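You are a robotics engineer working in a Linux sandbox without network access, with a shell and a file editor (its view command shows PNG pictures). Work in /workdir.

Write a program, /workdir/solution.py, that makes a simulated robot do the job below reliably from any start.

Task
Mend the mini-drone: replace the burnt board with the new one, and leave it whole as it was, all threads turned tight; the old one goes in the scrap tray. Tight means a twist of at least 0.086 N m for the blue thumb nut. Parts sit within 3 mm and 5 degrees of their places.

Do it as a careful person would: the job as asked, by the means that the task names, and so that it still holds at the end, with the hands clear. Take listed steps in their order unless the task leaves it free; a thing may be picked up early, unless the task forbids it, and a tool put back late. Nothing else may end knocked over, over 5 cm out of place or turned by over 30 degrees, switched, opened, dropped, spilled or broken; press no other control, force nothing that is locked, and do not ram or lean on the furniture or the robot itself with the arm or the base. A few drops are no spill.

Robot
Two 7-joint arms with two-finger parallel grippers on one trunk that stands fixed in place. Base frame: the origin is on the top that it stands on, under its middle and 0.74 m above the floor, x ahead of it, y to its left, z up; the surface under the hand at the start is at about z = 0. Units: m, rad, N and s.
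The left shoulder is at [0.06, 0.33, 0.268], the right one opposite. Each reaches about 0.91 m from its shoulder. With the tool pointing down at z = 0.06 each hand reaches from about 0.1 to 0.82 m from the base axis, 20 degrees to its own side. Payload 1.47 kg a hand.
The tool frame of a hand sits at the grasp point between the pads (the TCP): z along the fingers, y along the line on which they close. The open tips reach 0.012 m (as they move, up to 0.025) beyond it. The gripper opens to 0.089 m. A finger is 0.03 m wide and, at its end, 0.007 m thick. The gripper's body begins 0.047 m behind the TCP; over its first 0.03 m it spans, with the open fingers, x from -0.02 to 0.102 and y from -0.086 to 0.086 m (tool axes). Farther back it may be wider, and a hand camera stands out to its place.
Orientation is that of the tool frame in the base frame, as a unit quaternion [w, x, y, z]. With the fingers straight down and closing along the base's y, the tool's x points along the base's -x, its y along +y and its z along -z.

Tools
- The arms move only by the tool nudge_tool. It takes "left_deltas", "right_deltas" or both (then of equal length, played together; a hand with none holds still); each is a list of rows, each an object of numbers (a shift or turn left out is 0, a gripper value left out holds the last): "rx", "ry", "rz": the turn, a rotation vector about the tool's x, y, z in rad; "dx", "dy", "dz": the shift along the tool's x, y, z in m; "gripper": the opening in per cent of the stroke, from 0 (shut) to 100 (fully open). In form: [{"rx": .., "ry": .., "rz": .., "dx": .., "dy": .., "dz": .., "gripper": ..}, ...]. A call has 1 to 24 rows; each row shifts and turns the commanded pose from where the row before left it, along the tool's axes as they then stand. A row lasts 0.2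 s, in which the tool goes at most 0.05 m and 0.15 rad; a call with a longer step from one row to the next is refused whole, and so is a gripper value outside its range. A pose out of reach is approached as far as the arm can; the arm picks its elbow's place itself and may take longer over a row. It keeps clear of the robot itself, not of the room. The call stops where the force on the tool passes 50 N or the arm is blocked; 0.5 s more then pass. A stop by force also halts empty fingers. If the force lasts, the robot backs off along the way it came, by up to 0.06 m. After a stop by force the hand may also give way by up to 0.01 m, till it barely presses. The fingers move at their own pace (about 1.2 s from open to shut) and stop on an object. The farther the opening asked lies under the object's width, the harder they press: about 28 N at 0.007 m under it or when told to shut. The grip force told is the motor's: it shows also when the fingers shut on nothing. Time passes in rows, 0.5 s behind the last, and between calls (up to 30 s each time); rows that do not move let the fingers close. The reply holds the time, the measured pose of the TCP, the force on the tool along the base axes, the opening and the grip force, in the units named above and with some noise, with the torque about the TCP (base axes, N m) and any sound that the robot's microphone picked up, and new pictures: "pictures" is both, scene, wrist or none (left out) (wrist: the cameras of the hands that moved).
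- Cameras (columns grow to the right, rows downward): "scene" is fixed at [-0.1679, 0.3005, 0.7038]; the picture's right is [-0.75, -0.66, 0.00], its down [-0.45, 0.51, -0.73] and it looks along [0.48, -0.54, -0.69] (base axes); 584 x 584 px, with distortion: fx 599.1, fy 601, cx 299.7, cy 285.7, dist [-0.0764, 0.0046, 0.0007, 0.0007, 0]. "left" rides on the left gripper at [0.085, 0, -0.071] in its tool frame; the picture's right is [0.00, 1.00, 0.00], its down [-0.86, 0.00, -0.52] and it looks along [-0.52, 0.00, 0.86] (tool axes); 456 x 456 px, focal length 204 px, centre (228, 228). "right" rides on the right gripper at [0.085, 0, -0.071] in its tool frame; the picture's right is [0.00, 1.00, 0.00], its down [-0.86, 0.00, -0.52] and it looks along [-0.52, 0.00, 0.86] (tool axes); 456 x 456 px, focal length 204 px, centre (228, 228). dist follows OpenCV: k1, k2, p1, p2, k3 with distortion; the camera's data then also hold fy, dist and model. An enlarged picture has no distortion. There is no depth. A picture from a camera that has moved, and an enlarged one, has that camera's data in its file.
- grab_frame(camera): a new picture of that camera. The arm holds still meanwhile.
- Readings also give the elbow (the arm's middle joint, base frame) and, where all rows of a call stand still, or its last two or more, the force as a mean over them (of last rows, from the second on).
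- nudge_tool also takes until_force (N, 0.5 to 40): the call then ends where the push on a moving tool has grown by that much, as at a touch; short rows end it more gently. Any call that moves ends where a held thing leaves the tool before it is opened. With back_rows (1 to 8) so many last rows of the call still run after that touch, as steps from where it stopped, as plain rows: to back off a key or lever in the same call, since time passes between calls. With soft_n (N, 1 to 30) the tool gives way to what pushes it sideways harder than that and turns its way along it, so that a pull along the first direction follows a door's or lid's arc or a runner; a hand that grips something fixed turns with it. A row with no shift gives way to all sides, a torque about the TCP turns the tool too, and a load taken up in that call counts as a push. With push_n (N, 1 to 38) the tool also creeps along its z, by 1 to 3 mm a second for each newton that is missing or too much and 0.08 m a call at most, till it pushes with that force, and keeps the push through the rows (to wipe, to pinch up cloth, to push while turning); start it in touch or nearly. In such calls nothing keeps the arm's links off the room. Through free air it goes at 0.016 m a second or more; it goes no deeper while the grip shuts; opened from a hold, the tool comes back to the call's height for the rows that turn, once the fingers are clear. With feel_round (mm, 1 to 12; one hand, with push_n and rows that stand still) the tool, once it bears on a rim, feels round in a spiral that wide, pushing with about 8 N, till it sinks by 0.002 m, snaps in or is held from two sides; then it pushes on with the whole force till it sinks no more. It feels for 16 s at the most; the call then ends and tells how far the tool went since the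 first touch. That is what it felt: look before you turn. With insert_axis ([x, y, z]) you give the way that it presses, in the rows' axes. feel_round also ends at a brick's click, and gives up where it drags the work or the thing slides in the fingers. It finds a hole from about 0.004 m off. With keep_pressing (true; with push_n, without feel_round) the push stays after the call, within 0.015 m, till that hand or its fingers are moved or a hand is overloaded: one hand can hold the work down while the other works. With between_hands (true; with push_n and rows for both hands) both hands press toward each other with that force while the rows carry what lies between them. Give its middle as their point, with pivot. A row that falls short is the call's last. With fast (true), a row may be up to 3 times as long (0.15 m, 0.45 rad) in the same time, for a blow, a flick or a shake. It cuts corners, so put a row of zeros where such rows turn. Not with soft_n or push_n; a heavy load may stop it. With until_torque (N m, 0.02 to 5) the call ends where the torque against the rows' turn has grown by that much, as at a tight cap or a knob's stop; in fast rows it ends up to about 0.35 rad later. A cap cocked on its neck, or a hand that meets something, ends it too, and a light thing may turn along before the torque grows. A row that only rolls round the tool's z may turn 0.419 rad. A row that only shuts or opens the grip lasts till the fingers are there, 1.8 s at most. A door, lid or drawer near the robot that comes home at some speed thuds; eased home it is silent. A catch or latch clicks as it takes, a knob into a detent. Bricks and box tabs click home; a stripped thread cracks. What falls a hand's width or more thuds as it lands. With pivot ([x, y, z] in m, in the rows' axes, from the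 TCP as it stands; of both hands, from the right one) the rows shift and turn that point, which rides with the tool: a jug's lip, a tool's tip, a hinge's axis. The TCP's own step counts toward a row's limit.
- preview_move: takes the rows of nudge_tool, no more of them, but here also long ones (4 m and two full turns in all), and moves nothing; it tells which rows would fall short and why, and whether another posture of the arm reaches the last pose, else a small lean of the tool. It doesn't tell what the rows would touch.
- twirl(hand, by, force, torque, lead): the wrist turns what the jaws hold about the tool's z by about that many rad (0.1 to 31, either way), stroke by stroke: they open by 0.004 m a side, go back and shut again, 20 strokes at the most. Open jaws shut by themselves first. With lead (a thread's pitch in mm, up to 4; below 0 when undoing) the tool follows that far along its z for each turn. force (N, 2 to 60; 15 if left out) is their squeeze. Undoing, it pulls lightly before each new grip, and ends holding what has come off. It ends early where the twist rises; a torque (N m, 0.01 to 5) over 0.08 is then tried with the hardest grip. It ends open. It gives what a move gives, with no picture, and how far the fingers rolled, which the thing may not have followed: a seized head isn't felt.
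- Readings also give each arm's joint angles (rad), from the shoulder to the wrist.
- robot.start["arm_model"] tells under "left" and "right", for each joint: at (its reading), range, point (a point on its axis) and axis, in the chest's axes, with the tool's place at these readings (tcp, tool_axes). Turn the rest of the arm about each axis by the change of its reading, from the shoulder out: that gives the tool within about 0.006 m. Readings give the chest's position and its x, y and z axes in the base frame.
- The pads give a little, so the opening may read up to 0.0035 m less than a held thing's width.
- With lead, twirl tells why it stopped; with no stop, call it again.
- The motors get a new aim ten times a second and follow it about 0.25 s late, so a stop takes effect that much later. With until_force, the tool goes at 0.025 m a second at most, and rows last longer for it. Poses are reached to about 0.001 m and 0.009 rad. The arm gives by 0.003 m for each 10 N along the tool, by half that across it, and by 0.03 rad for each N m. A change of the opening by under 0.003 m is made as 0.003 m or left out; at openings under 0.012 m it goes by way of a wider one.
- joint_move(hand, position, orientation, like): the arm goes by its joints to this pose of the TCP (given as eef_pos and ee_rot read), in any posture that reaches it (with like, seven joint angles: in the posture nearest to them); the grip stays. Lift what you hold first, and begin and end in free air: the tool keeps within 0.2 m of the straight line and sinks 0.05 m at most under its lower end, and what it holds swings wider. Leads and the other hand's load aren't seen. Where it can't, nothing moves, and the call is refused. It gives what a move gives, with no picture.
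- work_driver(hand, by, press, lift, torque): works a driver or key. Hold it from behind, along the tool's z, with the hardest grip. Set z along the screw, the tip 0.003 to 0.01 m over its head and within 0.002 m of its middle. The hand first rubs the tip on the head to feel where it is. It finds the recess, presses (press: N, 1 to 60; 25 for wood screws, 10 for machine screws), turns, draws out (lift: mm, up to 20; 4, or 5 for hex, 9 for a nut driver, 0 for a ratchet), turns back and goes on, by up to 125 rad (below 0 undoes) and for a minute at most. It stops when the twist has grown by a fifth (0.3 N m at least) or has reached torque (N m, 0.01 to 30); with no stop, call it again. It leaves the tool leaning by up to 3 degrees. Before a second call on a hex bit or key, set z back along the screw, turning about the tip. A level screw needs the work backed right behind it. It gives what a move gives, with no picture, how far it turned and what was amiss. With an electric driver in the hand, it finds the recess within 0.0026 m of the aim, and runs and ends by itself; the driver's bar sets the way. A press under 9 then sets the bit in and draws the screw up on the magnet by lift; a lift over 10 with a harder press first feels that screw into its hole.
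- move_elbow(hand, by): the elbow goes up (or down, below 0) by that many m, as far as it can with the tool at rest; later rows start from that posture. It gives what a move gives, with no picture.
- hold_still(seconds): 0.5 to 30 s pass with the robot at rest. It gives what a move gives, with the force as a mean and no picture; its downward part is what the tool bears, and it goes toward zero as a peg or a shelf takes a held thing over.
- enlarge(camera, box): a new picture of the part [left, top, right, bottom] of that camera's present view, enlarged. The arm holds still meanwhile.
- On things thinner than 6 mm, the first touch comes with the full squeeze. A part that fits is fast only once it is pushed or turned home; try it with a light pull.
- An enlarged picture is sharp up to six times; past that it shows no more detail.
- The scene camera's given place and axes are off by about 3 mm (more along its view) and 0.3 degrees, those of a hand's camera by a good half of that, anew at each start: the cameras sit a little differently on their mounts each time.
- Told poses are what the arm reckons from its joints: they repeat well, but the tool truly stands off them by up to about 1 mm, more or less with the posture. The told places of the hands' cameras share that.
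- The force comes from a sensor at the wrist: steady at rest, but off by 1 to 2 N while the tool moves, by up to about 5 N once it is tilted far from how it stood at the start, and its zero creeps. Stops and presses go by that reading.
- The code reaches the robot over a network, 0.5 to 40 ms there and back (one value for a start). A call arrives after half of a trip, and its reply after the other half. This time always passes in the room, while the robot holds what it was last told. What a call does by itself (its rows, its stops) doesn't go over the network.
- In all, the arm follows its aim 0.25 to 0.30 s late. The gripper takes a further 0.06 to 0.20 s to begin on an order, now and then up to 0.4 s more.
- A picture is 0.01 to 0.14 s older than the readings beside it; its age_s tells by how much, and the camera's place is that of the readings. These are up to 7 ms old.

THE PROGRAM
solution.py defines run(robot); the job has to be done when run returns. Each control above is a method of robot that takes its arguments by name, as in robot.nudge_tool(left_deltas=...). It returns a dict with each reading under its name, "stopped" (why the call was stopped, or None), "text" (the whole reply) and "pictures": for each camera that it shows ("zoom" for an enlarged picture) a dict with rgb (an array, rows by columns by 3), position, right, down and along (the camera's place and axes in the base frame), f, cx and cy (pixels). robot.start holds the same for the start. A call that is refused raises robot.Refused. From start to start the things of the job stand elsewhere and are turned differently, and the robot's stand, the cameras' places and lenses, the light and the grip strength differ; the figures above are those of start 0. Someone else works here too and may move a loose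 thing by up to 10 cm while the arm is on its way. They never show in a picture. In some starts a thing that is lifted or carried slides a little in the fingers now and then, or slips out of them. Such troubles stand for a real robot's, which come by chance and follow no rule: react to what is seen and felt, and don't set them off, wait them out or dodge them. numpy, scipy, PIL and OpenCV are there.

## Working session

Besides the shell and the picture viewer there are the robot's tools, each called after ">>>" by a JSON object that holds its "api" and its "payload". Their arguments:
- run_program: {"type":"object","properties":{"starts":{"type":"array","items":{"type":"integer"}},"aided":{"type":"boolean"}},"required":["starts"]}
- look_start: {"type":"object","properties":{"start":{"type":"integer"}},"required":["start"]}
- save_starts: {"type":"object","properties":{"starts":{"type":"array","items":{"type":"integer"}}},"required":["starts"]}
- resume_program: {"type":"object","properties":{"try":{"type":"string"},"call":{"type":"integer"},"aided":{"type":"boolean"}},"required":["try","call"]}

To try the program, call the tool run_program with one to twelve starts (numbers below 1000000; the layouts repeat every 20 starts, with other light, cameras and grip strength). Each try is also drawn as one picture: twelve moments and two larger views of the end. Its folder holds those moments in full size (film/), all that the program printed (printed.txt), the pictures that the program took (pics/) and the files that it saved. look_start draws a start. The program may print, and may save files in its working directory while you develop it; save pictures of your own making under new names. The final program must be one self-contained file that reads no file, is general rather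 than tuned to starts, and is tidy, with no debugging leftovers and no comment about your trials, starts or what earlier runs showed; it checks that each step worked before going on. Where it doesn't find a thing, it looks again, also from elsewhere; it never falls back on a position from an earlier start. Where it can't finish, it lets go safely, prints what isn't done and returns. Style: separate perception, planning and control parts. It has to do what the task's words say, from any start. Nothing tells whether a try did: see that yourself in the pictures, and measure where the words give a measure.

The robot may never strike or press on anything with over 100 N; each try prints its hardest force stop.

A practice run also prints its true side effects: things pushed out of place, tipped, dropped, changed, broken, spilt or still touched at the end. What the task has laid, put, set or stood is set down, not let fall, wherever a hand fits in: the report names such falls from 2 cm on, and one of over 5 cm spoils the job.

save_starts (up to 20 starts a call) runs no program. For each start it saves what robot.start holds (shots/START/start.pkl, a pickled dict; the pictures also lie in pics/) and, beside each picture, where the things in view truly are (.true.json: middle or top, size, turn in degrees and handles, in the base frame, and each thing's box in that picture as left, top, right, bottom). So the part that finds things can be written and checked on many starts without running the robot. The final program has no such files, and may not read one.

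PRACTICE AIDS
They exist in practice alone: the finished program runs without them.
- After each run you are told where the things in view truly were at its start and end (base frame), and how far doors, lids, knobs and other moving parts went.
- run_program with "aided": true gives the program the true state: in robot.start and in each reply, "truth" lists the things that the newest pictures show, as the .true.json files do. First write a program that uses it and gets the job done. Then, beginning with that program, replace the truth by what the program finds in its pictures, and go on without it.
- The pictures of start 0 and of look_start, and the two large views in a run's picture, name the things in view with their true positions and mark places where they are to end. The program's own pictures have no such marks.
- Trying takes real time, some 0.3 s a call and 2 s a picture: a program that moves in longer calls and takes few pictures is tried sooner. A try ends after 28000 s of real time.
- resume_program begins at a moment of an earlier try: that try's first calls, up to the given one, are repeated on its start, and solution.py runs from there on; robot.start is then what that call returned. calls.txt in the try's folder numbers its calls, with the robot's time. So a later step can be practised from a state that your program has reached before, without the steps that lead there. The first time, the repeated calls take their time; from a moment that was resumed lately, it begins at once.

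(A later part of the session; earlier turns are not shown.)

```bash
cd /workdir && cat src/70_job.py
```

```text
# ======================================================================================
# The job
# ======================================================================================

TIGHT = 0.11              # N m; the twist that a nut has to bear, with a margin over what is asked
ATTEMPTS = 8              # at each step


class Repair:
    """The steps of the job."""

    def __init__(self, robot):
        self.helper = Helper(robot)
        self.hand = Hand(robot)
        self.bench = Bench(self.hand)
        self.inspected = False

    def steps_left(self):
        """The steps that are still to do, in their order, as (name, action, parts)."""
        bench, steps = self.bench, []
        if not self.hand.mount.any():
            steps.append(("look over the table", self.look_over, ()))
        if bench.old_board.state != SCRAPPED:
            steps += [(f"take off the {part.name}", self.take_off, (part,))
                      for part in (*bench.nuts, bench.canopy) if part.state != ASIDE]
            steps.append(("scrap the burnt board", self.scrap, (bench.old_board,)))
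        steps += [(f"put on the {part.name}", self.put_on, (part,)) for part in (bench.new_board, bench.canopy, *bench.nuts)
                  if not (part.mounted and bench.new_board.mounted)]
        steps += [(f"tighten the {nut.name}", self.tighten, (nut,)) for nut in bench.nuts if not nut.tight]
        return steps + [("inspect the drone", self.inspect, ())] * (not self.inspected)

    def look_over(self):
        self.helper.stow()
        self.bench.survey()
        self.bench.calibrate()

    # ---- taking and laying down

    def first_in_reach(self, poses):
        return next((tool for tool in poses[:80] if self.hand.can_reach(tool @ pose([0, 0, -0.055]), tool)), None)

    def close_in(self, part, poses):
        """Bring the open fingers around a part, at the first of the poses that the arm can take."""
        hand = self.hand
        tool = self.first_in_reach(poses)
        if tool is None:
            raise Setback(f"the {part.name} is out of reach")
        hand.open(part.opening)
        hand.go(tool @ pose([0, 0, -0.055]))
        hand.tare()
        tool = self.bench.confirm(part) @ tool
        height = 0.7 * part.width if part.toppled else part.model.size[2] - part.tip_height      # over the fingertips
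        hand.go(tool @ pose([0, 0, -0.004 - height]))
        if hand.feel(tool[:3, 3] - hand.aim[:3, 3]):
            if hand.pose[2, 3] - tool[2, 3] > 0.003:
                raise Setback(f"the fingers met something by the {part.name}")
            hand.shift([0, 0, 0.001])

    def pick(self, part):
        hand, bench = self.hand, self.bench
        if part.mounted:
            bench.find_drone()
            self.close_in(part, mounted_grasps(part, bench.around(part)))
        else:
            bench.find(part)
            self.close_in(part, (righting_grasps if part.toppled else grasps)(part, bench.around(part)))
        if part.model is NUT and part.mounted:
            self.unscrew(part)
        grip, mounted = held_as(part, hand.pose), part.mounted
        if not hand.shut_on(part):
            raise Setback(f"the fingers missed the {part.name}")
        hand.take(part, grip)
        bench.check_grip()
        lift = np.array([0, 0, part.entry + 0.005]) if mounted else -0.04 * hand.pose[:3, 2]
        hand.shift(lift, stride=0.008)
        if mounted and hand.weight() > DRONE_WEIGHT / 2:
            hand.shift(-lift, stride=0.004)
            self.let_go(MOUNTED)
            raise Setback(f"the {part.name} is stuck, and lifts the drone with it")

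    def lower(self, tool, above, force=3.0):
        """Lower the load onto its place from that height; gives how far above the place it stopped."""
        hand = self.hand
        hand.go(raised(tool, above))
        hand.feel([0, 0, -above - 0.005], force)
        return hand.pose[2, 3] - tool[2, 3]

    def let_go(self, state):
        hand, part = self.hand, self.hand.load
        part.pose, part.state = hand.pose @ hand.grip, state
        hand.open(part.opening)
        hand.shift(-0.04 * hand.pose[:3, 2])

    def lay_aside(self, part):
        """Stand the load on a bare place near the drone. The nuts leave the best place to the canopy."""
        hand, bench = self.hand, self.bench
        layout, near, yaw, shunned = bench.around(part), bench.drone[:2, 3], tool_yaw(hand.pose), []
        if bench.canopy.mounted and bench.old_board.mounted:
            foot = inverse(plain_grasp(bench.canopy, np.eye(4)))
            shunned = [(tool[:2, 3], 0.065) for tool in parking_poses(bench.canopy, foot, yaw, layout, near, [])[:1]]
        for _ in range(8):
            foot = footing(part, hand.grip)
            poses = parking_poses(part, foot, yaw, layout, near, shunned)[:12]
            if not poses:
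                break
            tool = self.first_in_reach(poses)
            spot = (poses[0] if tool is None else tool) @ foot
            shunned.append((spot[:2, 3], 0.02))
            if tool is None:
                continue
            hand.go(raised(tool, 0.045))
            doubt = 0.005 if bench.check_grip() < np.inf else 0.011      # of the height at which it touches down
            tool = spot @ inverse(footing(part, hand.grip))
            if not hand.feel([0, 0, -0.03], force=6, stride=0.005) and self.lower(tool, 0.012) < doubt:
                tipped = part.model is BOARD and tilt_of(hand.pose @ hand.grip) > 0.2
                self.let_go(ASTRAY if tipped else ASIDE)
                part.pose = level([*part.middle[:2], 0], yaw_of(spot))
                return
            hand.shift([0, 0, 0.04])
        raise Setback(f"there is no room for the {part.name}")

    def take_square(self, part):
        """Get a part into a hold that fits between the studs; from any other it is laid down and taken again."""
        hand = self.hand
        for _ in range(5):
            if not hand.load:
                self.pick(part)
            square = self.bench.check_grip() < np.inf and hand.grip[2, 2] < -0.94 and abs(hand.grip[1, 1]) > 0.99
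            if square and abs(hand.grip[0, 3]) < 0.018 and not part.face_down:
                return
            self.lay_aside(part)
            hand.raise_elbow()
        raise Setback(f"the {part.name} can't be taken square")

    def take_off(self, part):
        if not self.hand.load:
            self.pick(part)
        self.lay_aside(part)

    def lay_in_tray(self, part):
        hand, bench = self.hand, self.bench
        self.take_square(part)
        tray = bench.find_tray()
        bench.check_grip()
        tool = self.first_in_reach(tray_poses(tray, hand.grip, bench.around(part)))
        if tool is None:
            raise Setback("the scrap tray is out of reach")
        if self.lower(tool, 0.025) > 0.008:
            raise Setback(f"the {part.name} met the tray's rim")
        self.let_go(ASTRAY)

    def scrap(self, part):
        if part.state != ASTRAY or not self.bench.in_tray(part):
            self.lay_in_tray(part)
            if not self.bench.in_tray(part):
                raise Setback(f"the {part.name} isn't seen in the tray")
        part.state = SCRAPPED

    # ---- putting together

    def put_on(self, part):
        hand, bench = self.hand, self.bench
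        self.take_square(part)

        def seat():
            frame = bench.drone @ part.seat
            if part.model is NUT:
                frame = level(frame[:3, 3], easy_yaw(frame[:3, 3]) - tool_yaw(inverse(hand.grip)))
            return frame @ inverse(hand.grip)

        bench.find_drone(tool_yaw(seat()))
        part.rise = THREAD_LENGTH * (part.model is NUT)
        for across in np.array([[0, 0, 0], [1, 0, 0], [-1, 0, 0], [0, 1, 0], [0, -1, 0]]) * 0.9 * MM:
            hand.go(raised(seat(), part.entry + 0.008))
            if bench.check_grip() == np.inf:
                raise Setback(f"the {part.name} has shifted in the fingers")
            tool = raised(seat() @ pose(across), part.rise)
            height = self.lower(tool, part.entry - part.rise + 0.003)
            if height > part.leeway:
                hand.feel([0, 0, -height - 0.004], force=6)
                height = hand.pose[2, 3] - tool[2, 3]
            if -0.003 < height < part.leeway:
                self.let_go(MOUNTED)
                return self.check_seat(part)
            if height < 0:
                break
        hand.shift([0, 0, part.entry + 0.012], stride=0.008)
        raise Setback(f"the {part.name} doesn't go onto its seat")

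    def check_seat(self, part):
        aside, above, askew = self.bench.seat_error(part)
        play = 1 if part.model is NUT else 2.5          # the others hide the plate, which may have moved under them
        if aside > 0.002 * play or above > part.rise + 0.0025 or askew > np.radians(4) * play:
            part.state = ASTRAY
            raise Setback(f"the {part.name} doesn't sit in its place")

    # ---- threads

    def stroke(self, nut, angle, bearing, pace=ROLL_ROW, **options):
        """Grip the nut, bear on it and turn it, following its thread; tells whether the turn was stopped."""
        hand = self.hand
        if not hand.shut_on(nut):
            raise Setback(f"the fingers missed the {nut.name}")
        wrist = wrist_angle(hand.aim)
        stopped = hand.play([{"dz": bearing * GIVE}] + rolls(angle, pace), **options)
        nut.rise = float(np.clip(nut.rise + (wrist_angle(hand.aim) - wrist) * THREAD_LEAD, 0, THREAD_LENGTH))
        nut.pose = level([*hand.pose[:2, 3], (self.bench.drone @ nut.seat)[2, 3] + nut.rise], 0)
        hand.play([{"dz": float(hand.aim[2, 3] - plain_grasp(nut, nut.pose)[2, 3])}])
        return stopped is not None

    def unscrew(self, nut):
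        """Turn the nut off its thread, till it can be lifted without the drone. Bearing on it keeps the drone still."""
        hand = self.hand
        low, high = hand.roll_room(-WRIST_SWEEP, WRIST_SWEEP)
        for _ in range(int(80 / max(high - low, 1.0))):
            hand.roll_to(low, nut.opening)
            may_be_off = nut.rise == THREAD_LENGTH
            if may_be_off:
                hand.tare()
            self.stroke(nut, low - high, bearing=10)
            if may_be_off and hand.pull() < 1.0:
                return
        raise Setback(f"the {nut.name} doesn't come off")

    def screw_down(self, nut, low, high):
        """Run the nut down its thread till it meets the canopy, and turn it tight there."""
        hand, stops = self.hand, 0
        low, high = hand.roll_room(low, high)
        for _ in range(int(70 / max(high - low, 1.0))):
            hand.roll_to(high, nut.opening)
            near = nut.rise < 0.0012
            stopped = self.stroke(nut, high - low, bearing=5, pace=0.22 if near else ROLL_ROW, until_torque=0.09)
            stops = (stops + 1) * stopped
            if stops > (0 if near else 1):
                hand.roll_to(high - 0.2, nut.opening)
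                if hand.twirl(TIGHT + 0.04):
                    hand.roll_to(high - 0.2, nut.opening)
                    nut.tight = hand.shut_on(nut) and hand.meets(TIGHT)
            if nut.tight:
                nut.rise = 0.0
                return hand.open(nut.opening)
        raise Setback(f"the {nut.name} doesn't get tight")

    def tighten(self, nut):
        bench = self.bench
        if self.helper.tool is None:
            views = bench.find_drone()
            if nut.rise == THREAD_LENGTH and recognise(views, nut, nut.pose, LYING) is None:
                nut.state = ASTRAY
                raise Setback(f"the {nut.name} isn't on its stud")
            self.stand_aside()
            self.helper.hold_down(steadying_poses(bench.drone, bench.around(), self.helper.used)[:12])
        low, high = free_sweep(nut, self.helper.tool)
        self.close_in(nut, [screwing_grasp(nut, wrist) for wrist in np.linspace(high, low, 6)])
        self.screw_down(nut, low, high)
        self.hand.shift([0, 0, 0.055])

    def stand_aside(self):
        """Make room for the right hand."""
        place = self.bench.drone[:3, 3] + [0, 0.17, 0.15]
        self.hand.go(tool_pose(place, easy_yaw(place) + wrist_angle(self.hand.pose)))

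    def release_drone(self):
        if self.helper.tool is not None:
            self.stand_aside()
            self.helper.stow()

    def inspect(self):
        """See that canopy and nuts sit in their places."""
        self.release_drone()
        self.bench.find_drone()
        for nut in self.bench.nuts:
            aside, above, _ = self.bench.seat_error(nut)
            if aside > 0.002 or above > 0.0025:
                nut.tight = False
                raise Setback(f"the {nut.name} doesn't sit on the canopy")
        self.inspected = True

    # ---- after a setback, and at the end

    def back_off(self):
        hand = self.hand
        if not hand.load:
            hand.open(hand.width + 0.008)
        hand.rise(CRUISE)
        self.release_drone()
        if not hand.load:
            hand.open(STROKE)

    def start_afresh(self):
        """Free the hand and look over the table again."""
        self.hand.unwind()
        if self.hand.load:
            self.lay_aside(self.hand.load)
        self.bench.survey()

    def finish(self):
        """Set down what is still held, and leave the work."""
        hand = self.hand
        try:
            self.back_off()
            if hand.load:
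                self.lay_aside(hand.load)
        except (Trouble, hand.robot.Refused):
            if hand.load:
                hand.feel([0, 0, -hand.pose[2, 3]], stride=0.004)
                self.let_go(ASTRAY)
        hand.rise(0.2)


def run(robot):
    repair = Repair(robot)
    setbacks = collections.Counter()
    while repair.steps_left():
        name, action, parts = repair.steps_left()[0]
        try:
            if setbacks[name]:
                repair.back_off()
            repair.hand.raise_elbow()
            if setbacks[name] and setbacks[name] % 2 == 0:
                repair.start_afresh()
            action(*parts)
            print("done:", name)
        except (Trouble, robot.Refused) as trouble:
            print(f"{name}: {trouble}")
            setbacks[name] += 1
            if setbacks[name] >= ATTEMPTS:
                print("not done:", ", ".join(step[0] for step in repair.steps_left()))
                break
    repair.finish()
```

```bash
cd /workdir && cat dev/x18.py && cat dev/wrap.py && cat dev/sub.py
```

```text
def run(robot):
    rng=np.random.default_rng(int(abs(robot.start['pictures']['scene']['position'][0])*1e7))
    robot=_Proxy(robot); repair=Repair(robot); hand,bench=repair.hand,repair.bench
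    part=bench.new_board
    def attempt(name,action,*parts,most=4):
        for k in range(most):
            try:
                if k: repair.back_off()
                hand.raise_elbow()
                if k and k%2==0: repair.start_afresh()
                action(*parts); return True
            except (Trouble,robot.Refused) as t: print(' ',name,t,_N[0])
        return False
    def truth():
        r=robot.grab_frame(camera='left')
        return [(*np.round(np.array(t['centre'])*1e3).astype(int).tolist(),'t',t['tilt']) for t in r['truth'] if t['name']==part.name]
    la=repair.lay_aside
    def lay(p):
        la(p); print('  laid',truth(),_N[0])
    repair.lay_aside=lay
    attempt('look',repair.look_over); attempt('take',repair.take_square,part)
    for trial in range(5):
        a=rng.choice([-1,1])*rng.uniform(0.2,1.9)
        ducts=carry(bench.drone,DUCTS); duct=ducts[np.argmax(ducts@heading(a))]
        place=duct+rng.uniform(0.03,0.062)*heading(a); place[2]=CRUISE
        hand.go(tool_pose(place,easy_yaw(place)+rng.uniform(-1.5,1.5)),within=0.03)
        hand.open(0.05); part.state,part.pose=ASTRAY,level([*hand.pose[:2,3],0],yaw_of(hand.pose@hand.grip))
        robot.hold_still(seconds=1.0); print('drop',truth(),_N[0])
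        if not attempt('recover',repair.take_square,part): print('LOST',truth()); break
    repair.finish()

# ---- dev logging
import time as _time, pickle as _pickle
_LOG=open('log.txt','w',buffering=1); _N=[0]; _TRUTH={}
np.set_printoptions(precision=4,suppress=True,linewidth=200)
def log(*a): print(*a,file=_LOG)
def _p(F): return f"[{F[0,3]*1e3:.1f} {F[1,3]*1e3:.1f} {F[2,3]*1e3:.1f}] y{np.degrees(yaw_of(F)):.1f} t{np.degrees(tilt_of(F)):.1f}"
class _Proxy:
    def __init__(s,r): s.r=r; s.start=r.start; s.Refused=r.Refused
    def __getattr__(s,name):
        f=getattr(s.r,name)
        def call(**kw):
            rep=f(**kw); _N[0]+=1
            rows=kw.get('left_deltas',[]); o={k:v for k,v in kw.items() if k not in('left_deltas','right_deltas','orientation','like')}
            if name=='preview_move':
                m=re.search(r'fall short.*',rep['text']); log(_N[0],'preview',len(rows),m.group(0)[:150] if m else 'ok'); return rep
            g=[round(r['gripper']) for r in rows if 'gripper' in r]
            ex=' | '.join(l for l in rep['text'].split('\n') if not l.startswith(('left_','right_','chest','t:','left joints','truth','picture')))[:260]
            if 'left_eef_pos' in rep:
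                log(_N[0],name[:5],len(rows),g or '',o or '',f"t={rep['t']}",rep['left_eef_pos'],'q7',rep['left_joint angles'][6],*([np.round(rep['left_joint angles'],1).tolist()] if name in('joint_move','move_elbow') or kw.get('until_force')==6 else ()),*(('E',rep['left_elbow']) if name=='move_elbow' or not rows or len(rows)>12 else ()),'w',rep['left_grip_width'],'F',rep.get('left_mean force',rep['left_ft_force']),'T',rep['left_ft_torque'],ex,*((rep['right_eef_pos'],rep['right_ft_force']) if abs(rep['right_eef_pos'][2])<0.5 else ()))
            else: log(_N[0],name,o)
            for t in rep.get('truth') or []:
                if 'centre' in t and t['name'] in ('ducted frame','drone canopy','new board','burnt board','blue thumb nut') and rep.get('pictures'): log('      truth',t['name'],t['centre'],t['yaw'],t['tilt'],t['foot_top_z'])
            return rep
        return call
def _trace(owner,name,show):
    f=getattr(owner,name)
    def g(*a,**k):
        r=f(*a,**k); log('   ',name,show(a,r)); return r
    setattr(owner,name,g)
_fit=fit
def fit(views,model,guess,slack=FREE,reach=2.5*MM,axes=np.eye(3),with_mount=False):
    F,q=_fit(views,model,guess,slack,reach,axes,with_mount)
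    log('    fit',model.name,len(views),'from',_p(guess),'to',_p(F),round(float(q),2),views[0].mount*1e3 if with_mount else ''); return F,q
_trace(Bench,'check_grip',lambda a,r:(round(float(r)*1e3,2),a[0].hand.grip[:3,3]*1e3,np.degrees(np.arcsin(a[0].hand.grip[0,2])).round(1)))
_trace(Bench,'survey',lambda a,r:(_p(a[0].drone),a[0].layout.tray is not None and _p(a[0].layout.tray),a[0].layout.pad is not None and _p(a[0].layout.pad)))
_trace(Bench,'candidates',lambda a,r:[(f*1e3).round().tolist() for f in r])
_trace(Bench,'find_tray',lambda a,r:_p(r))
_trace(Hand,'go',lambda a,r:((a[0].pose-a[1])[:3,3]*1e3).round(1).tolist()+((a[0].aim-a[1])[:3,3]*1e3).round(1).tolist())
_trace(Hand,'weight',lambda a,r:round(r,2))
_trace(Hand,'meets',lambda a,r:r)
_trace(Repair,'stroke',lambda a,r:(r,round(a[1].rise*1e3,2)))
_trace(Bench,'seat_error',lambda a,r:np.array(r)*[1e3,1e3,57.3])
_trace(Repair,'lower',lambda a,r:round(r*1e3,2))
_trace(Hand,'roll_room',lambda a,r:(np.round(a[1:],2),np.round(r,2)))
_held=held_as
def held_as(part,tool):
    g=_held(part,tool); log('    held_as',g[:3,3]*1e3,np.degrees(np.arcsin(g[0,2])).round(1)); return g
_print=print
def print(*a,**k):
    _print(*a,**k)
    if 'file' not in k: _print('#####',*a,file=_LOG)
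_run=run
def run(robot):
    t=_time.time()
    _run(_Proxy(robot)); print('calls',_N[0],'wall',round(_time.time()-t))
_trace(Bench,'colours_near',lambda a,r:[(f*1e3).round().tolist() for f in r])
_edge=board_on_edge
def board_on_edge(views,guess):
    F=_edge(views,guess); log('    on_edge',None if F is None else (carry(F,[0,0,.0045])*1e3,F[:3,2])); return F
def sub(f,*pairs):
    f='/workdir/'+f; s=open(f).read()
    for a,b in zip(pairs[::2],pairs[1::2]):
        assert s.count(a)==1,(f,a,s.count(a)); s=s.replace(a,b)
    open(f,'w').write(s)
def between(f,a,b,new):
    f='/workdir/'+f; s=open(f).read(); i=s.index(a); j=s.index(b,i) if b else len(s)
    open(f,'w').write(s[:i]+new+s[j:])
```

```bash
cd /workdir && ls runs/059_start2 && grep -v "fit board\|truth\|^    go" runs/059_start2/log.txt | cut -c1-220 | sed -n 1,110p
```

```text
calls.txt
film
film.png
log.txt
pics
printed.txt
solution.py
1 hold_ 0  {'seconds': 0.5} t=1.0 [0.4613, 0.0383, 0.2527] q7 -2.498 E [0.1219, 0.2901, 0.5559] w 0.0888 F [0.0, 0.02, 0.0] T [-0.01, 0.0, 0.0]  [0.3379, -0.3863, 0.3581] [-0.1, -0.2, -0.1]
    weight 0.0
2 grab_frame {'camera': 'left'}
3 move_ 0  {'hand': 'left', 'by': 0.2} t=1.9 [0.4613, 0.0383, 0.2527] q7 -2.498 [0.4, 0.1, 0.2, 1.9, -0.0, 1.2, -2.5] E [0.1219, 0.2901, 0.5559] w 0.0888 F [-0.1, 0.0, -0.1] T [0.0, -0.01, 0.0] left hand out of reach, ap
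4 joint 0  {'hand': 'right', 'position': [0.298, -0.33, 0.87]} t=5.5 [0.4613, 0.0385, 0.2527] q7 -2.498 [0.4, 0.1, 0.2, 1.9, -0.0, 1.2, -2.5] E [0.1219, 0.2901, 0.5559] w 0.0888 F [0.1, 0.0, 0.1] T [0.0, 0.02, 0.0] 
5 nudge 16   t=9.2 [0.3, -0.05, 0.3298] q7 -0.607 E [0.0599, 0.3039, 0.5649] w 0.0888 F [0.01, 0.05, -0.22] T [-0.01, 0.03, 0.0] 
6 grab_frame {'camera': 'left'}
7 nudge 16   t=13.0 [0.3301, -0.0799, 0.3293] q7 1.009 E [0.1, 0.2791, 0.558] w 0.0888 F [0.12, 0.31, -0.15] T [-0.04, 0.01, 0.0] 
8 grab_frame {'camera': 'left'}
    survey ('[351.0 -99.5 33.0] y-172.5 t0.0', '[224.1 -301.7 12.0] y87.0 t0.0', '[229.7 63.0 8.0] y93.8 t0.0')
9 preview 3 ok
10 nudge 12   t=19.0 [0.2908, -0.0998, 0.1529] q7 1.161 w 0.0888 F [0.22, -0.04, -0.42] T [0.0, 0.03, 0.0] 
11 enlarge {'camera': 'left', 'box': [148, 60, 306, 218]}
12 nudge 7   t=21.0 [0.3507, -0.0992, 0.1527] q7 1.086 w 0.0888 F [0.15, 0.14, -0.08] T [-0.04, 0.0, 0.0] 
13 enlarge {'camera': 'left', 'box': [161, 139, 294, 272]}
    fit canopy 1 from [349.0 -105.1 33.0] y-172.9 t0.0 to [350.1 -104.7 33.0] y-172.7 t0.0 0.76 
    fit canopy 1 from [350.1 -104.7 33.0] y-172.7 t0.0 to [350.3 -104.7 33.0] y-172.6 t0.0 0.89 
    fit canopy 2 from [350.3 -104.7 33.0] y-172.6 t0.0 to [350.2 -104.5 33.2] y-172.7 t0.0 0.79 
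14 nudge 10   t=23.6 [0.3502, -0.1051, 0.1276] q7 1.674 w 0.0888 F [0.18, 0.1, -0.19] T [-0.02, 0.03, 0.0] 
15 enlarge {'camera': 'left', 'box': [159, 157, 292, 290]}
16 nudge 17   t=27.6 [0.3501, -0.1051, 0.1279] q7 0.166 E [0.174, 0.2451, 0.5289] w 0.0888 F [0.05, 0.21, -0.22] T [-0.04, 0.04, 0.0] 
17 enlarge {'camera': 'left', 'box': [160, 159, 292, 291]}
18 nudge 17   t=31.6 [0.3502, -0.105, 0.1278] q7 -1.29 E [0.201, 0.261, 0.5211] w 0.0888 F [0.07, -0.01, -0.22] T [0.0, 0.01, 0.0] 
19 enlarge {'camera': 'left', 'box': [161, 158, 294, 291]}
    fit canopy 1 from [348.9 -104.9 33.0] y-172.6 t0.0 to [350.1 -104.7 33.0] y-172.7 t0.0 0.72 
    fit canopy 1 from [350.1 -104.7 33.0] y-172.7 t0.0 to [350.3 -104.7 33.0] y-172.6 t0.0 0.89 
    fit canopy 1 from [350.3 -104.7 33.0] y-172.6 t0.0 to [350.2 -104.7 32.2] y-172.6 t0.0 0.98 
    fit canopy 1 from [347.6 -104.5 33.0] y-172.6 t0.0 to [349.8 -104.5 33.0] y-172.6 t0.0 0.87 
    fit canopy 1 from [349.8 -104.5 33.0] y-172.6 t0.0 to [350.0 -104.5 33.0] y-172.6 t0.0 0.95 
    fit canopy 1 from [350.0 -104.5 33.0] y-172.6 t0.0 to [349.7 -104.5 32.4] y-172.7 t0.0 0.97 
    fit canopy 1 from [348.1 -108.1 33.0] y-172.1 t0.0 to [350.7 -106.1 33.0] y-172.7 t0.0 0.8 
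    fit canopy 1 from [350.7 -106.1 33.0] y-172.7 t0.0 to [350.9 -106.0 33.0] y-172.6 t0.0 0.94 
    fit canopy 1 from [350.9 -106.0 33.0] y-172.6 t0.0 to [350.6 -106.2 32.4] y-172.6 t0.0 0.98 
    fit canopy 1 from [349.1 -100.8 33.0] y-173.2 t0.0 to [351.3 -102.0 33.0] y-172.6 t0.0 0.57 
    fit canopy 1 from [351.3 -102.0 33.0] y-172.6 t0.0 to [351.4 -102.1 33.0] y-172.5 t0.0 0.89 
    fit canopy 1 from [351.4 -102.1 33.0] y-172.5 t0.0 to [351.1 -101.8 32.2] y-172.7 t0.0 0.98 
    fit canopy 1 from [357.4 -100.5 33.0] y-172.1 t0.0 to [355.3 -102.7 33.0] y-172.9 t0.0 0.69 
    fit canopy 1 from [355.3 -102.7 33.0] y-172.9 t0.0 to [355.0 -102.7 33.0] y-172.8 t0.0 0.82 
    fit canopy 1 from [355.0 -102.7 33.0] y-172.8 t0.0 to [355.5 -102.4 32.1] y-172.7 t0.0 0.98 
    fit canopy 5 from [353.0 -104.3 33.0] y-172.6 t0.0 to [353.0 -104.3 33.0] y-172.5 t0.0 0.89 [-0.336  -1.8665 -1.8124  2.1138  0.9487 -2.2225]
20 move_ 0  {'hand': 'left', 'by': 0.2} t=33.0 [0.3502, -0.1051, 0.1278] q7 -1.353 [0.3, 0.4, 0.7, 2.0, -0.3, 0.9, -1.4] E [0.1851, 0.252, 0.5262] w 0.0888 F [0.2, 0.2, -0.3] T [-0.03, 0.03, 0.0] left hand out of reach, 
21 nudge 13   t=36.1 [0.2999, -0.0503, 0.3306] q7 -0.635 E [0.0531, 0.2969, 0.5641] w 0.0888 F [0.0, 0.23, -0.09] T [-0.01, 0.03, 0.0] 
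22 grab_frame {'camera': 'left'}
23 nudge 16   t=39.9 [0.3302, -0.0801, 0.3302] q7 1.014 E [0.1051, 0.2811, 0.5579] w 0.0888 F [0.17, 0.06, -0.25] T [-0.01, 0.03, 0.0] 
24 grab_frame {'camera': 'left'}
    survey ('[351.0 -102.5 33.0] y-172.5 t0.0', '[227.8 -301.6 12.0] y86.8 t0.0', '[229.7 59.6 8.0] y93.8 t0.0')
    candidates [[176.0, -165.0, 2.0], [184.0, -261.0, 2.0], [0.0, 61.0, 2.0], [312.0, 244.0, 2.0]]
25 preview 5 ok
26 nudge 14   t=49.0 [0.1332, -0.1228, 0.116] q7 0.785 E [0.1172, 0.2502, 0.5488] w 0.0888 F [0.31, -0.17, -0.14] T [-0.01, 0.04, 0.0] 
27 enlarge {'camera': 'left', 'box': [176, 88, 278, 190]}
28 nudge 7   t=51.0 [0.1759, -0.1656, 0.1159] q7 0.806 w 0.0888 F [0.32, -0.01, -0.11] T [-0.04, 0.03, 0.0] 
29 enlarge {'camera': 'left', 'box': [184, 163, 270, 249]}
30 preview 3 ok
31 nudge 1 [52]  t=54.1 [0.176, -0.1656, 0.1159] q7 0.806 w 0.0456 F [0.17, 0.18, -0.02] T [-0.02, 0.02, 0.0] 
32 nudge 8   t=56.2 [0.1756, -0.1665, 0.082] q7 0.546 w 0.0456 F [0.48, -0.05, -0.29] T [-0.03, 0.02, 0.0] 
33 hold_ 0  {'seconds': 0.5} t=57.2 [0.1756, -0.1665, 0.082] q7 0.546 E [0.176, 0.2079, 0.5129] w 0.0456 F [0.15, 0.16, 0.03] T [-0.02, 0.01, 0.01] 
    weight -0.03
34 enlarge {'camera': 'left', 'box': [189, 186, 265, 262]}
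35 nudge 7   t=59.2 [0.1758, -0.1667, 0.0375] q7 0.606 w 0.0456 F [0.28, 0.02, 0.0] T [-0.01, 0.02, 0.0] 
36 nudge 8  {'until_force': 3.0} t=61.4 [0.1759, -0.1669, 0.0266] q7 0.621 w 0.0456 F [0.0, 0.0, 0.0] T [-0.01, 0.01, 0.0] 
    held_as [-0.7876  0.     26.5994] 0.2
37 nudge 1 [0]  t=62.5 [0.176, -0.1669, 0.0265] q7 0.613 w 0.0344 F [0.26, 0.1, 0.13] T [-0.02, 0.02, 0.0] 
38 enlarge {'camera': 'left', 'box': [174, 218, 280, 324]}
    check_grip (0.0, array([-0.7876,  0.    , 26.5994]), np.float64(0.2))
39 nudge 6   t=64.3 [0.1769, -0.1667, 0.0663] q7 0.572 w 0.0344 F [0.2, 0.1, -0.2] T [-0.03, 0.04, 0.0] 
40 enlarge {'camera': 'left', 'box': [174, 217, 280, 323]}
    check_grip (0.02, array([-0.7876,  0.    , 26.5994]), np.float64(0.2))
41 nudge 23   t=69.5 [0.4516, -0.165, 0.1346] q7 1.171 E [0.2399, 0.1951, 0.4629] w 0.0344 F [0.28, 0.19, -0.15] T [-0.05, 0.03, 0.0] 
42 nudge 1 [56]  t=70.7 [0.4516, -0.165, 0.1346] q7 1.171 w 0.0504 F [0.15, 0.19, 0.04] T [-0.03, 0.01, 0.0] 
43 hold_ 0  {'seconds': 1.0} t=72.2 [0.4516, -0.165, 0.1346] q7 1.171 E [0.2399, 0.1951, 0.4629] w 0.0504 F [0.17, 0.24, 0.09] T [-0.04, 0.02, 0.0] 
44 grab_frame {'camera': 'left'}
##### drop [(470, -195, 16, 't', 131)] 44
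45 move_ 0  {'hand': 'left', 'by': 0.2} t=73.2 [0.4517, -0.1652, 0.1347] q7 1.103 [0.6, 0.7, 0.4, 1.4, -0.2, 1.1, 1.1] E [0.225, 0.1829, 0.4679] w 0.0504 F [0.4, 0.4, 0.0] T [-0.07, 0.06, 0.0] left hand out of reach, app
46 preview 6 ok
47 nudge 19   t=77.6 [0.4479, -0.1055, 0.1143] q7 -0.414 E [0.2338, 0.2351, 0.4901] w 0.0504 F [0.45, 0.26, -0.08] T [-0.05, 0.05, 0.0] 
48 enlarge {'camera': 'left', 'box': [165, 77, 291, 203]}
49 nudge 7   t=79.5 [0.4514, -0.1651, 0.1133] q7 -0.37 w 0.0504 F [0.31, 0.22, 0.28] T [-0.06, 0.03, -0.01] 
50 enlarge {'camera': 'left', 'box': [173, 153, 280, 260]}
51 preview 6 ok
52 nudge 1 [52]  t=102.6 [0.4514, -0.1651, 0.1132] q7 -0.37 w 0.0464 F [0.28, 0.35, 0.25] T [-0.03, 0.04, -0.01] 
53 nudge 24   t=107.9 [0.4451, -0.1946, 0.0899] q7 -1.464 E [0.2382, 0.183, 0.4559] w 0.0464 F [-0.2, 0.1, 0.13] T [-0.01, -0.03, 0.0] 
54 hold_ 0  {'seconds': 0.5} t=108.9 [0.4452, -0.1946, 0.0899] q7 -1.464 E [0.2382, 0.183, 0.4559] w 0.0464 F [-0.23, 0.22, 0.37] T [-0.01, 0.0, 0.0] 
    weight -0.34
55 enlarge {'camera': 'left', 'box': [188, 173, 267, 252]}
56 nudge 7   t=110.9 [0.4638, -0.195, 0.0501] q7 -1.454 w 0.0464 F [-0.03, 0.02, 0.05] T [-0.01, -0.02, 0.0] 
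57 nudge 8  {'until_force': 3.0} t=112.5 [0.4648, -0.1954, 0.0475] q7 -1.454 w 0.0464 F [-0.6, 0.5, 0.5] T [-0.02, 0.02, -0.01] stopped in row 5 (left hand): the force on the tool changed by as much as was asked; the com
#####   recover the fingers met something by the new board 57
58 nudge 1 [61]  t=113.4 [0.4648, -0.1954, 0.0475] q7 -1.454 w 0.0545 F [-0.17, 0.33, 0.35] T [-0.03, -0.01, -0.01] 
59 nudge 9   t=115.8 [0.4654, -0.1944, 0.1349] q7 -1.578 w 0.0545 F [-0.1, 0.2, 0.0] T [-0.03, -0.01, -0.02] 
60 nudge 1 [100]  t=117.1 [0.4654, -0.1944, 0.1348] q7 -1.578 w 0.0888 F [-0.05, 0.19, 0.18] T [-0.03, 0.01, -0.02] 
61 move_ 0  {'hand': 'left', 'by': 0.2} t=118.3 [0.4654, -0.1945, 0.1353] q7 -1.717 [0.9, 0.6, 0.2, 1.6, -0.7, 0.8, -1.7] E [0.1881, 0.165, 0.4798] w 0.0888 F [0.0, 0.1, 0.1] T [-0.02, 0.01, 0.0] left hand out of reach, 
62 preview 4 ok
63 nudge 14   t=121.7 [0.4699, -0.1946, 0.1259] q7 -2.103 E [0.2389, 0.1578, 0.4331] w 0.0888 F [0.68, 0.08, -0.07] T [0.02, 0.07, 0.0] 
64 enlarge {'camera': 'left', 'box': [174, 153, 280, 259]}
65 nudge 7   t=123.7 [0.4144, -0.1946, 0.1263] q7 -2.033 w 0.0888 F [0.52, 0.25, -0.12] T [-0.04, 0.12, 0.01] 
66 enlarge {'camera': 'left', 'box': [181, 205, 274, 298]}
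67 preview 4 ok
68 nudge 1 [52]  t=149.9 [0.4144, -0.1946, 0.1263] q7 -2.033 w 0.0464 F [0.52, 0.17, -0.19] T [-0.01, 0.09, 0.01] 
69 nudge 13   t=153.0 [0.4458, -0.1942, 0.0894] q7 -1.618 E [0.187, 0.1561, 0.4729] w 0.0464 F [-0.17, 0.14, 0.12] T [-0.03, 0.0, -0.01] 
70 hold_ 0  {'seconds': 0.5} t=154.0 [0.4458, -0.1942, 0.0894] q7 -1.618 E [0.187, 0.1561, 0.4729] w 0.0464 F [-0.23, 0.24, 0.3] T [-0.04, -0.02, -0.01] 
    weight 0.07
71 enlarge {'camera': 'left', 'box': [188, 173, 267, 252]}
72 nudge 7   t=156.0 [0.4649, -0.1945, 0.05] q7 -1.6 w 0.0464 F [0.01, -0.05, 0.16] T [0.01, 0.0, 0.0] 
73 nudge 8  {'until_force': 3.0} t=157.4 [0.4659, -0.1951, 0.048] q7 -1.6 w 0.0464 F [-0.4, 0.3, 0.5] T [0.0, -0.01, 0.0] stopped in row 4 (left hand): the force on the tool changed by as much as was asked; the commanded
#####   recover the fingers met something by the new board 73
74 nudge 1 [61]  t=158.5 [0.4658, -0.1951, 0.048] q7 -1.6 w 0.0545 F [-0.2, 0.18, 0.2] T [-0.01, -0.02, 0.0] 
75 nudge 9   t=160.9 [0.4654, -0.1948, 0.1351] q7 -1.71 w 0.0545 F [0.0, 0.1, 0.3] T [-0.02, 0.01, 0.0] 
76 nudge 1 [100]  t=162.2 [0.4654, -0.1948, 0.135] q7 -1.71 w 0.0888 F [-0.02, 0.16, 0.19] T [-0.01, 0.0, 0.0] 
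77 move_ 0  {'hand': 'left', 'by': 0.2} t=163.1 [0.4654, -0.1948, 0.135] q7 -1.71 [0.9, 0.6, 0.2, 1.6, -0.7, 0.8, -1.7] E [0.1879, 0.1646, 0.4801] w 0.0888 F [0.1, 0.1, 0.2] T [-0.02, 0.01, 0.0] left hand out of reach, a
78 nudge 13   t=166.2 [0.3192, 0.0003, 0.3294] q7 -1.972 E [0.004, 0.37, 0.558] w 0.0888 F [-0.1, -0.1, 0.4] T [0.02, 0.01, 0.01] 
```

```bash
cd /workdir && grep -v "fit board\|truth\|^    go" runs/059_start6/log.txt | cut -c1-200 | awk '/^12[0-9] /{f=1} f' | sed -n 1,90p
```

```text
120 nudge 1 [52]  t=277.7 [0.3566, -0.1963, 0.0262] q7 0.084 w 0.046 F [-0.15, -0.09, 0.02] T [0.0, -0.02, -0.01] 
121 nudge 4   t=279.1 [0.3572, -0.1958, 0.0666] q7 0.105 w 0.046 F [-0.2, -0.2, -0.1] T [0.02, -0.03, -0.01] 
122 grab_frame {'camera': 'left'}
#####   laid [] 122
123 move_ 0  {'hand': 'left', 'by': 0.2} t=280.5 [0.3569, -0.1957, 0.0666] q7 0.391 [-1.8, -0.7, 2.7, 1.6, 0.3, 0.9, 0.4] E [0.122, 0.118, 0.4682] w 0.046 F [0.0, -0.2, -0.5] T [0.01, -0.02, -0.02] le
124 preview 4 ok
125 nudge 9   t=282.9 [0.304, -0.1682, 0.1139] q7 0.419 w 0.046 F [-0.23, 0.11, -0.27] T [-0.01, 0.0, -0.01] 
126 enlarge {'camera': 'left', 'box': [175, 89, 277, 191]}
127 nudge 7   t=284.9 [0.3571, -0.196, 0.1139] q7 0.353 w 0.046 F [0.03, -0.39, -0.19] T [0.03, -0.01, 0.01] 
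128 enlarge {'camera': 'left', 'box': [183, 163, 269, 249]}
129 preview 3 ok
130 nudge 6   t=287.8 [0.3577, -0.1963, 0.0821] q7 0.33 w 0.046 F [-0.07, -0.5, -0.43] T [0.06, 0.0, 0.0] 
131 hold_ 0  {'seconds': 0.5} t=288.8 [0.3577, -0.1964, 0.0821] q7 0.33 E [0.1052, 0.112, 0.466] w 0.046 F [-0.16, -0.32, -0.29] T [0.05, -0.02, -0.01] 
    weight 0.14
132 enlarge {'camera': 'left', 'box': [188, 186, 264, 262]}
133 nudge 7   t=290.8 [0.3571, -0.1952, 0.0377] q7 0.311 w 0.046 F [-0.04, -0.27, -0.42] T [0.03, 0.01, -0.01] 
134 nudge 8  {'until_force': 3.0} t=293.0 [0.3568, -0.1956, 0.0265] q7 0.304 w 0.046 F [-0.3, -0.4, -0.3] T [0.05, -0.05, 0.0] 
    held_as [-0.034  -0.     26.4984] -0.1
135 nudge 1 [0]  t=294.4 [0.3568, -0.1956, 0.0266] q7 0.297 w 0.0345 F [-0.2, -0.33, -0.1] T [0.05, -0.04, 0.0] 
136 enlarge {'camera': 'left', 'box': [173, 217, 279, 323]}
    check_grip (0.0, array([-0.034 , -0.    , 26.4984]), np.float64(-0.1))
137 nudge 6   t=296.2 [0.3567, -0.1957, 0.0663] q7 0.311 w 0.0345 F [0.2, -0.3, -0.4] T [0.04, 0.03, -0.02] 
138 enlarge {'camera': 'left', 'box': [172, 215, 280, 323]}
    check_grip (0.03, array([-0.034 , -0.    , 26.4984]), np.float64(-0.1))
139 preview 4 ok
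140 nudge 7   t=299.6 [0.3566, -0.1953, 0.0715] q7 0.326 w 0.0345 F [0.1, -0.17, -0.44] T [0.01, 0.01, -0.01] 
141 enlarge {'camera': 'left', 'box': [172, 215, 280, 323]}
    check_grip (0.03, array([-0.034 , -0.    , 26.4984]), np.float64(-0.1))
142 nudge 7  {'until_force': 6} t=301.7 [0.3567, -0.1954, 0.041] q7 0.304 [-1.7, -0.7, 2.6, 1.6, 0.4, 0.9, 0.3] w 0.0345 F [0.2, -0.3, -0.3] T [0.03, 0.03, 0.0] 
143 nudge 5   t=303.3 [0.3567, -0.1952, 0.0382] q7 0.302 w 0.0345 F [0.28, -0.19, -0.46] T [0.01, 0.04, -0.01] 
144 nudge 12  {'until_force': 3.0} t=306.1 [0.3566, -0.1956, 0.0266] q7 0.293 w 0.0345 F [0.1, -0.3, 0.0] T [0.0, 0.02, -0.01] stopped in row 11 (left hand): the force on the tool changed by as much a
    lower 0.1
145 nudge 1 [52]  t=307.4 [0.3566, -0.1955, 0.0265] q7 0.293 w 0.046 F [0.03, -0.23, -0.23] T [0.0, -0.01, -0.01] 
146 nudge 4   t=308.8 [0.3571, -0.1957, 0.0668] q7 0.307 w 0.046 F [0.1, -0.1, 0.0] T [0.0, 0.01, -0.01] 
147 grab_frame {'camera': 'left'}
#####   laid [(358, -196, 5, 't', 180)] 147
148 move_ 0  {'hand': 'left', 'by': 0.2} t=309.9 [0.3568, -0.1956, 0.0663] q7 0.391 [-1.8, -0.7, 2.8, 1.6, 0.3, 0.9, 0.4] E [0.124, 0.1181, 0.467] w 0.046 F [0.0, -0.1, -0.3] T [0.0, 0.0, -0.01] left 
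149 preview 4 ok
150 nudge 9   t=312.2 [0.3033, -0.1677, 0.1141] q7 0.429 w 0.046 F [-0.27, 0.1, -0.34] T [0.0, -0.04, 0.0] 
151 enlarge {'camera': 'left', 'box': [175, 89, 277, 191]}
152 nudge 7   t=314.2 [0.3568, -0.1957, 0.1145] q7 0.347 w 0.046 F [0.14, -0.27, -0.17] T [-0.01, 0.0, -0.01] 
153 enlarge {'camera': 'left', 'box': [183, 163, 269, 249]}
154 preview 3 ok
155 nudge 6   t=317.1 [0.3575, -0.1957, 0.0812] q7 0.337 w 0.046 F [0.14, -0.24, -0.55] T [-0.01, 0.0, 0.0] 
156 hold_ 0  {'seconds': 0.5} t=318.2 [0.3575, -0.1957, 0.0812] q7 0.337 E [0.109, 0.1142, 0.4669] w 0.046 F [0.05, -0.17, -0.36] T [0.01, 0.0, 0.0] 
    weight 0.07
157 enlarge {'camera': 'left', 'box': [188, 185, 265, 262]}
158 nudge 7   t=320.2 [0.3567, -0.1955, 0.0377] q7 0.298 w 0.046 F [0.09, -0.33, -0.41] T [0.0, 0.0, -0.01] 
159 nudge 8  {'until_force': 3.0} t=322.4 [0.3576, -0.1957, 0.0262] q7 0.304 w 0.046 F [0.0, -0.4, -0.1] T [0.04, -0.01, 0.01] 
    held_as [-0.5465  0.     26.1981] 0.0
160 nudge 1 [0]  t=324.1 [0.3575, -0.1955, 0.0258] q7 0.304 w 0.0345 F [0.04, -0.16, -0.39] T [0.0, 0.01, 0.0] 
161 enlarge {'camera': 'left', 'box': [173, 218, 279, 324]}
    check_grip (0.0, array([-0.5465,  0.    , 26.1981]), np.float64(0.0))
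162 nudge 7   t=326.2 [0.3574, -0.1951, 0.0669] q7 0.316 w 0.0345 F [0.1, -0.3, -0.3] T [0.03, 0.0, -0.01] 
163 enlarge {'camera': 'left', 'box': [172, 217, 280, 325]}
    check_grip (0.03, array([-0.5465,  0.    , 26.1981]), np.float64(0.0))
164 preview 4 ok
165 nudge 7   t=329.5 [0.3576, -0.1953, 0.071] q7 0.318 w 0.0345 F [-0.05, 0.2, -0.58] T [-0.03, -0.01, -0.01] 
166 enlarge {'camera': 'left', 'box': [172, 217, 280, 325]}
    check_grip (0.02, array([-0.5465,  0.    , 26.1981]), np.float64(0.0))
167 nudge 7  {'until_force': 6} t=331.6 [0.3571, -0.1956, 0.0411] q7 0.311 [-1.7, -0.7, 2.7, 1.6, 0.4, 0.9, 0.3] w 0.0345 F [0.0, -0.2, -0.5] T [0.02, 0.0, -0.01] 
168 nudge 5   t=333.1 [0.3571, -0.1956, 0.038] q7 0.309 w 0.0345 F [-0.09, -0.1, -0.52] T [0.0, -0.02, -0.01] 
169 nudge 12  {'until_force': 3.0} t=336.0 [0.3575, -0.1964, 0.0258] q7 0.3 w 0.0345 F [-0.1, -0.2, -0.1] T [0.01, 0.0, -0.01] stopped in row 12 (left hand): the force on the tool changed by as much a
    lower -0.4
170 nudge 1 [52]  t=337.2 [0.3575, -0.1963, 0.0257] q7 0.3 w 0.046 F [0.04, -0.16, -0.32] T [0.01, 0.01, -0.01] 
171 nudge 4   t=338.6 [0.3576, -0.1958, 0.0661] q7 0.312 w 0.046 F [0.2, -0.3, -0.6] T [0.04, 0.03, 0.0] 
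172 grab_frame {'camera': 'left'}
#####   laid [] 172
173 move_ 0  {'hand': 'left', 'by': 0.2} t=339.6 [0.3574, -0.1959, 0.0659] q7 0.394 [-1.8, -0.7, 2.8, 1.6, 0.3, 0.9, 0.4] E [0.127, 0.1201, 0.468] w 0.046 F [-0.1, -0.2, -0.2] T [0.02, 0.0, -0.02] lef
174 preview 4 ok
175 nudge 9   t=342.0 [0.3037, -0.1681, 0.1144] q7 0.435 w 0.046 F [0.0, 0.14, -0.33] T [0.0, 0.02, -0.01] 
176 enlarge {'camera': 'left', 'box': [176, 90, 277, 191]}
177 nudge 7   t=344.0 [0.3565, -0.1959, 0.1145] q7 0.365 w 0.046 F [0.04, -0.16, -0.32] T [0.0, -0.01, -0.02] 
178 enlarge {'camera': 'left', 'box': [184, 163, 270, 249]}
179 preview 3 ok
180 nudge 6   t=346.9 [0.3579, -0.1971, 0.0813] q7 0.342 w 0.046 F [0.11, -0.31, -0.53] T [0.01, 0.02, -0.01] 
181 hold_ 0  {'seconds': 0.5} t=348.0 [0.3579, -0.1971, 0.0813] q7 0.342 E [0.109, 0.1149, 0.467] w 0.046 F [0.14, -0.16, -0.25] T [0.01, 0.04, -0.01] 
    weight -0.11
182 enlarge {'camera': 'left', 'box': [188, 186, 265, 263]}
183 nudge 7   t=350.0 [0.3575, -0.1959, 0.0374] q7 0.302 w 0.046 F [0.26, -0.14, -0.36] T [0.01, 0.04, -0.02] 
184 nudge 8  {'until_force': 3.0} t=352.1 [0.3577, -0.196, 0.0262] q7 0.295 w 0.046 F [-0.1, -0.2, -0.3] T [0.02, 0.01, -0.01] 
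    held_as [-0.1498  0.     26.1981] -0.0
185 nudge 1 [0]  t=353.5 [0.3577, -0.196, 0.0263] q7 0.295 w 0.0345 F [0.06, -0.11, -0.32] T [-0.01, 0.01, -0.01] 
186 enlarge {'camera': 'left', 'box': [173, 217, 279, 323]}
    check_grip (0.0, array([-0.1498,  0.    , 26.1981]), np.float64(-0.0))
187 nudge 7   t=355.6 [0.3575, -0.1964, 0.0666] q7 0.307 w 0.0345 F [-0.1, -0.1, -0.3] T [0.0, -0.01, -0.02] 
188 enlarge {'camera': 'left', 'box': [172, 216, 280, 324]}
    check_grip (0.04, array([-0.1498,  0.    , 26.1981]), np.float64(-0.0))
189 preview 3 ok
190 nudge 6   t=358.7 [0.3571, -0.1953, 0.071] q7 0.309 w 0.0345 F [-0.03, 0.06, -0.36] T [-0.01, 0.0, 0.0] 
```

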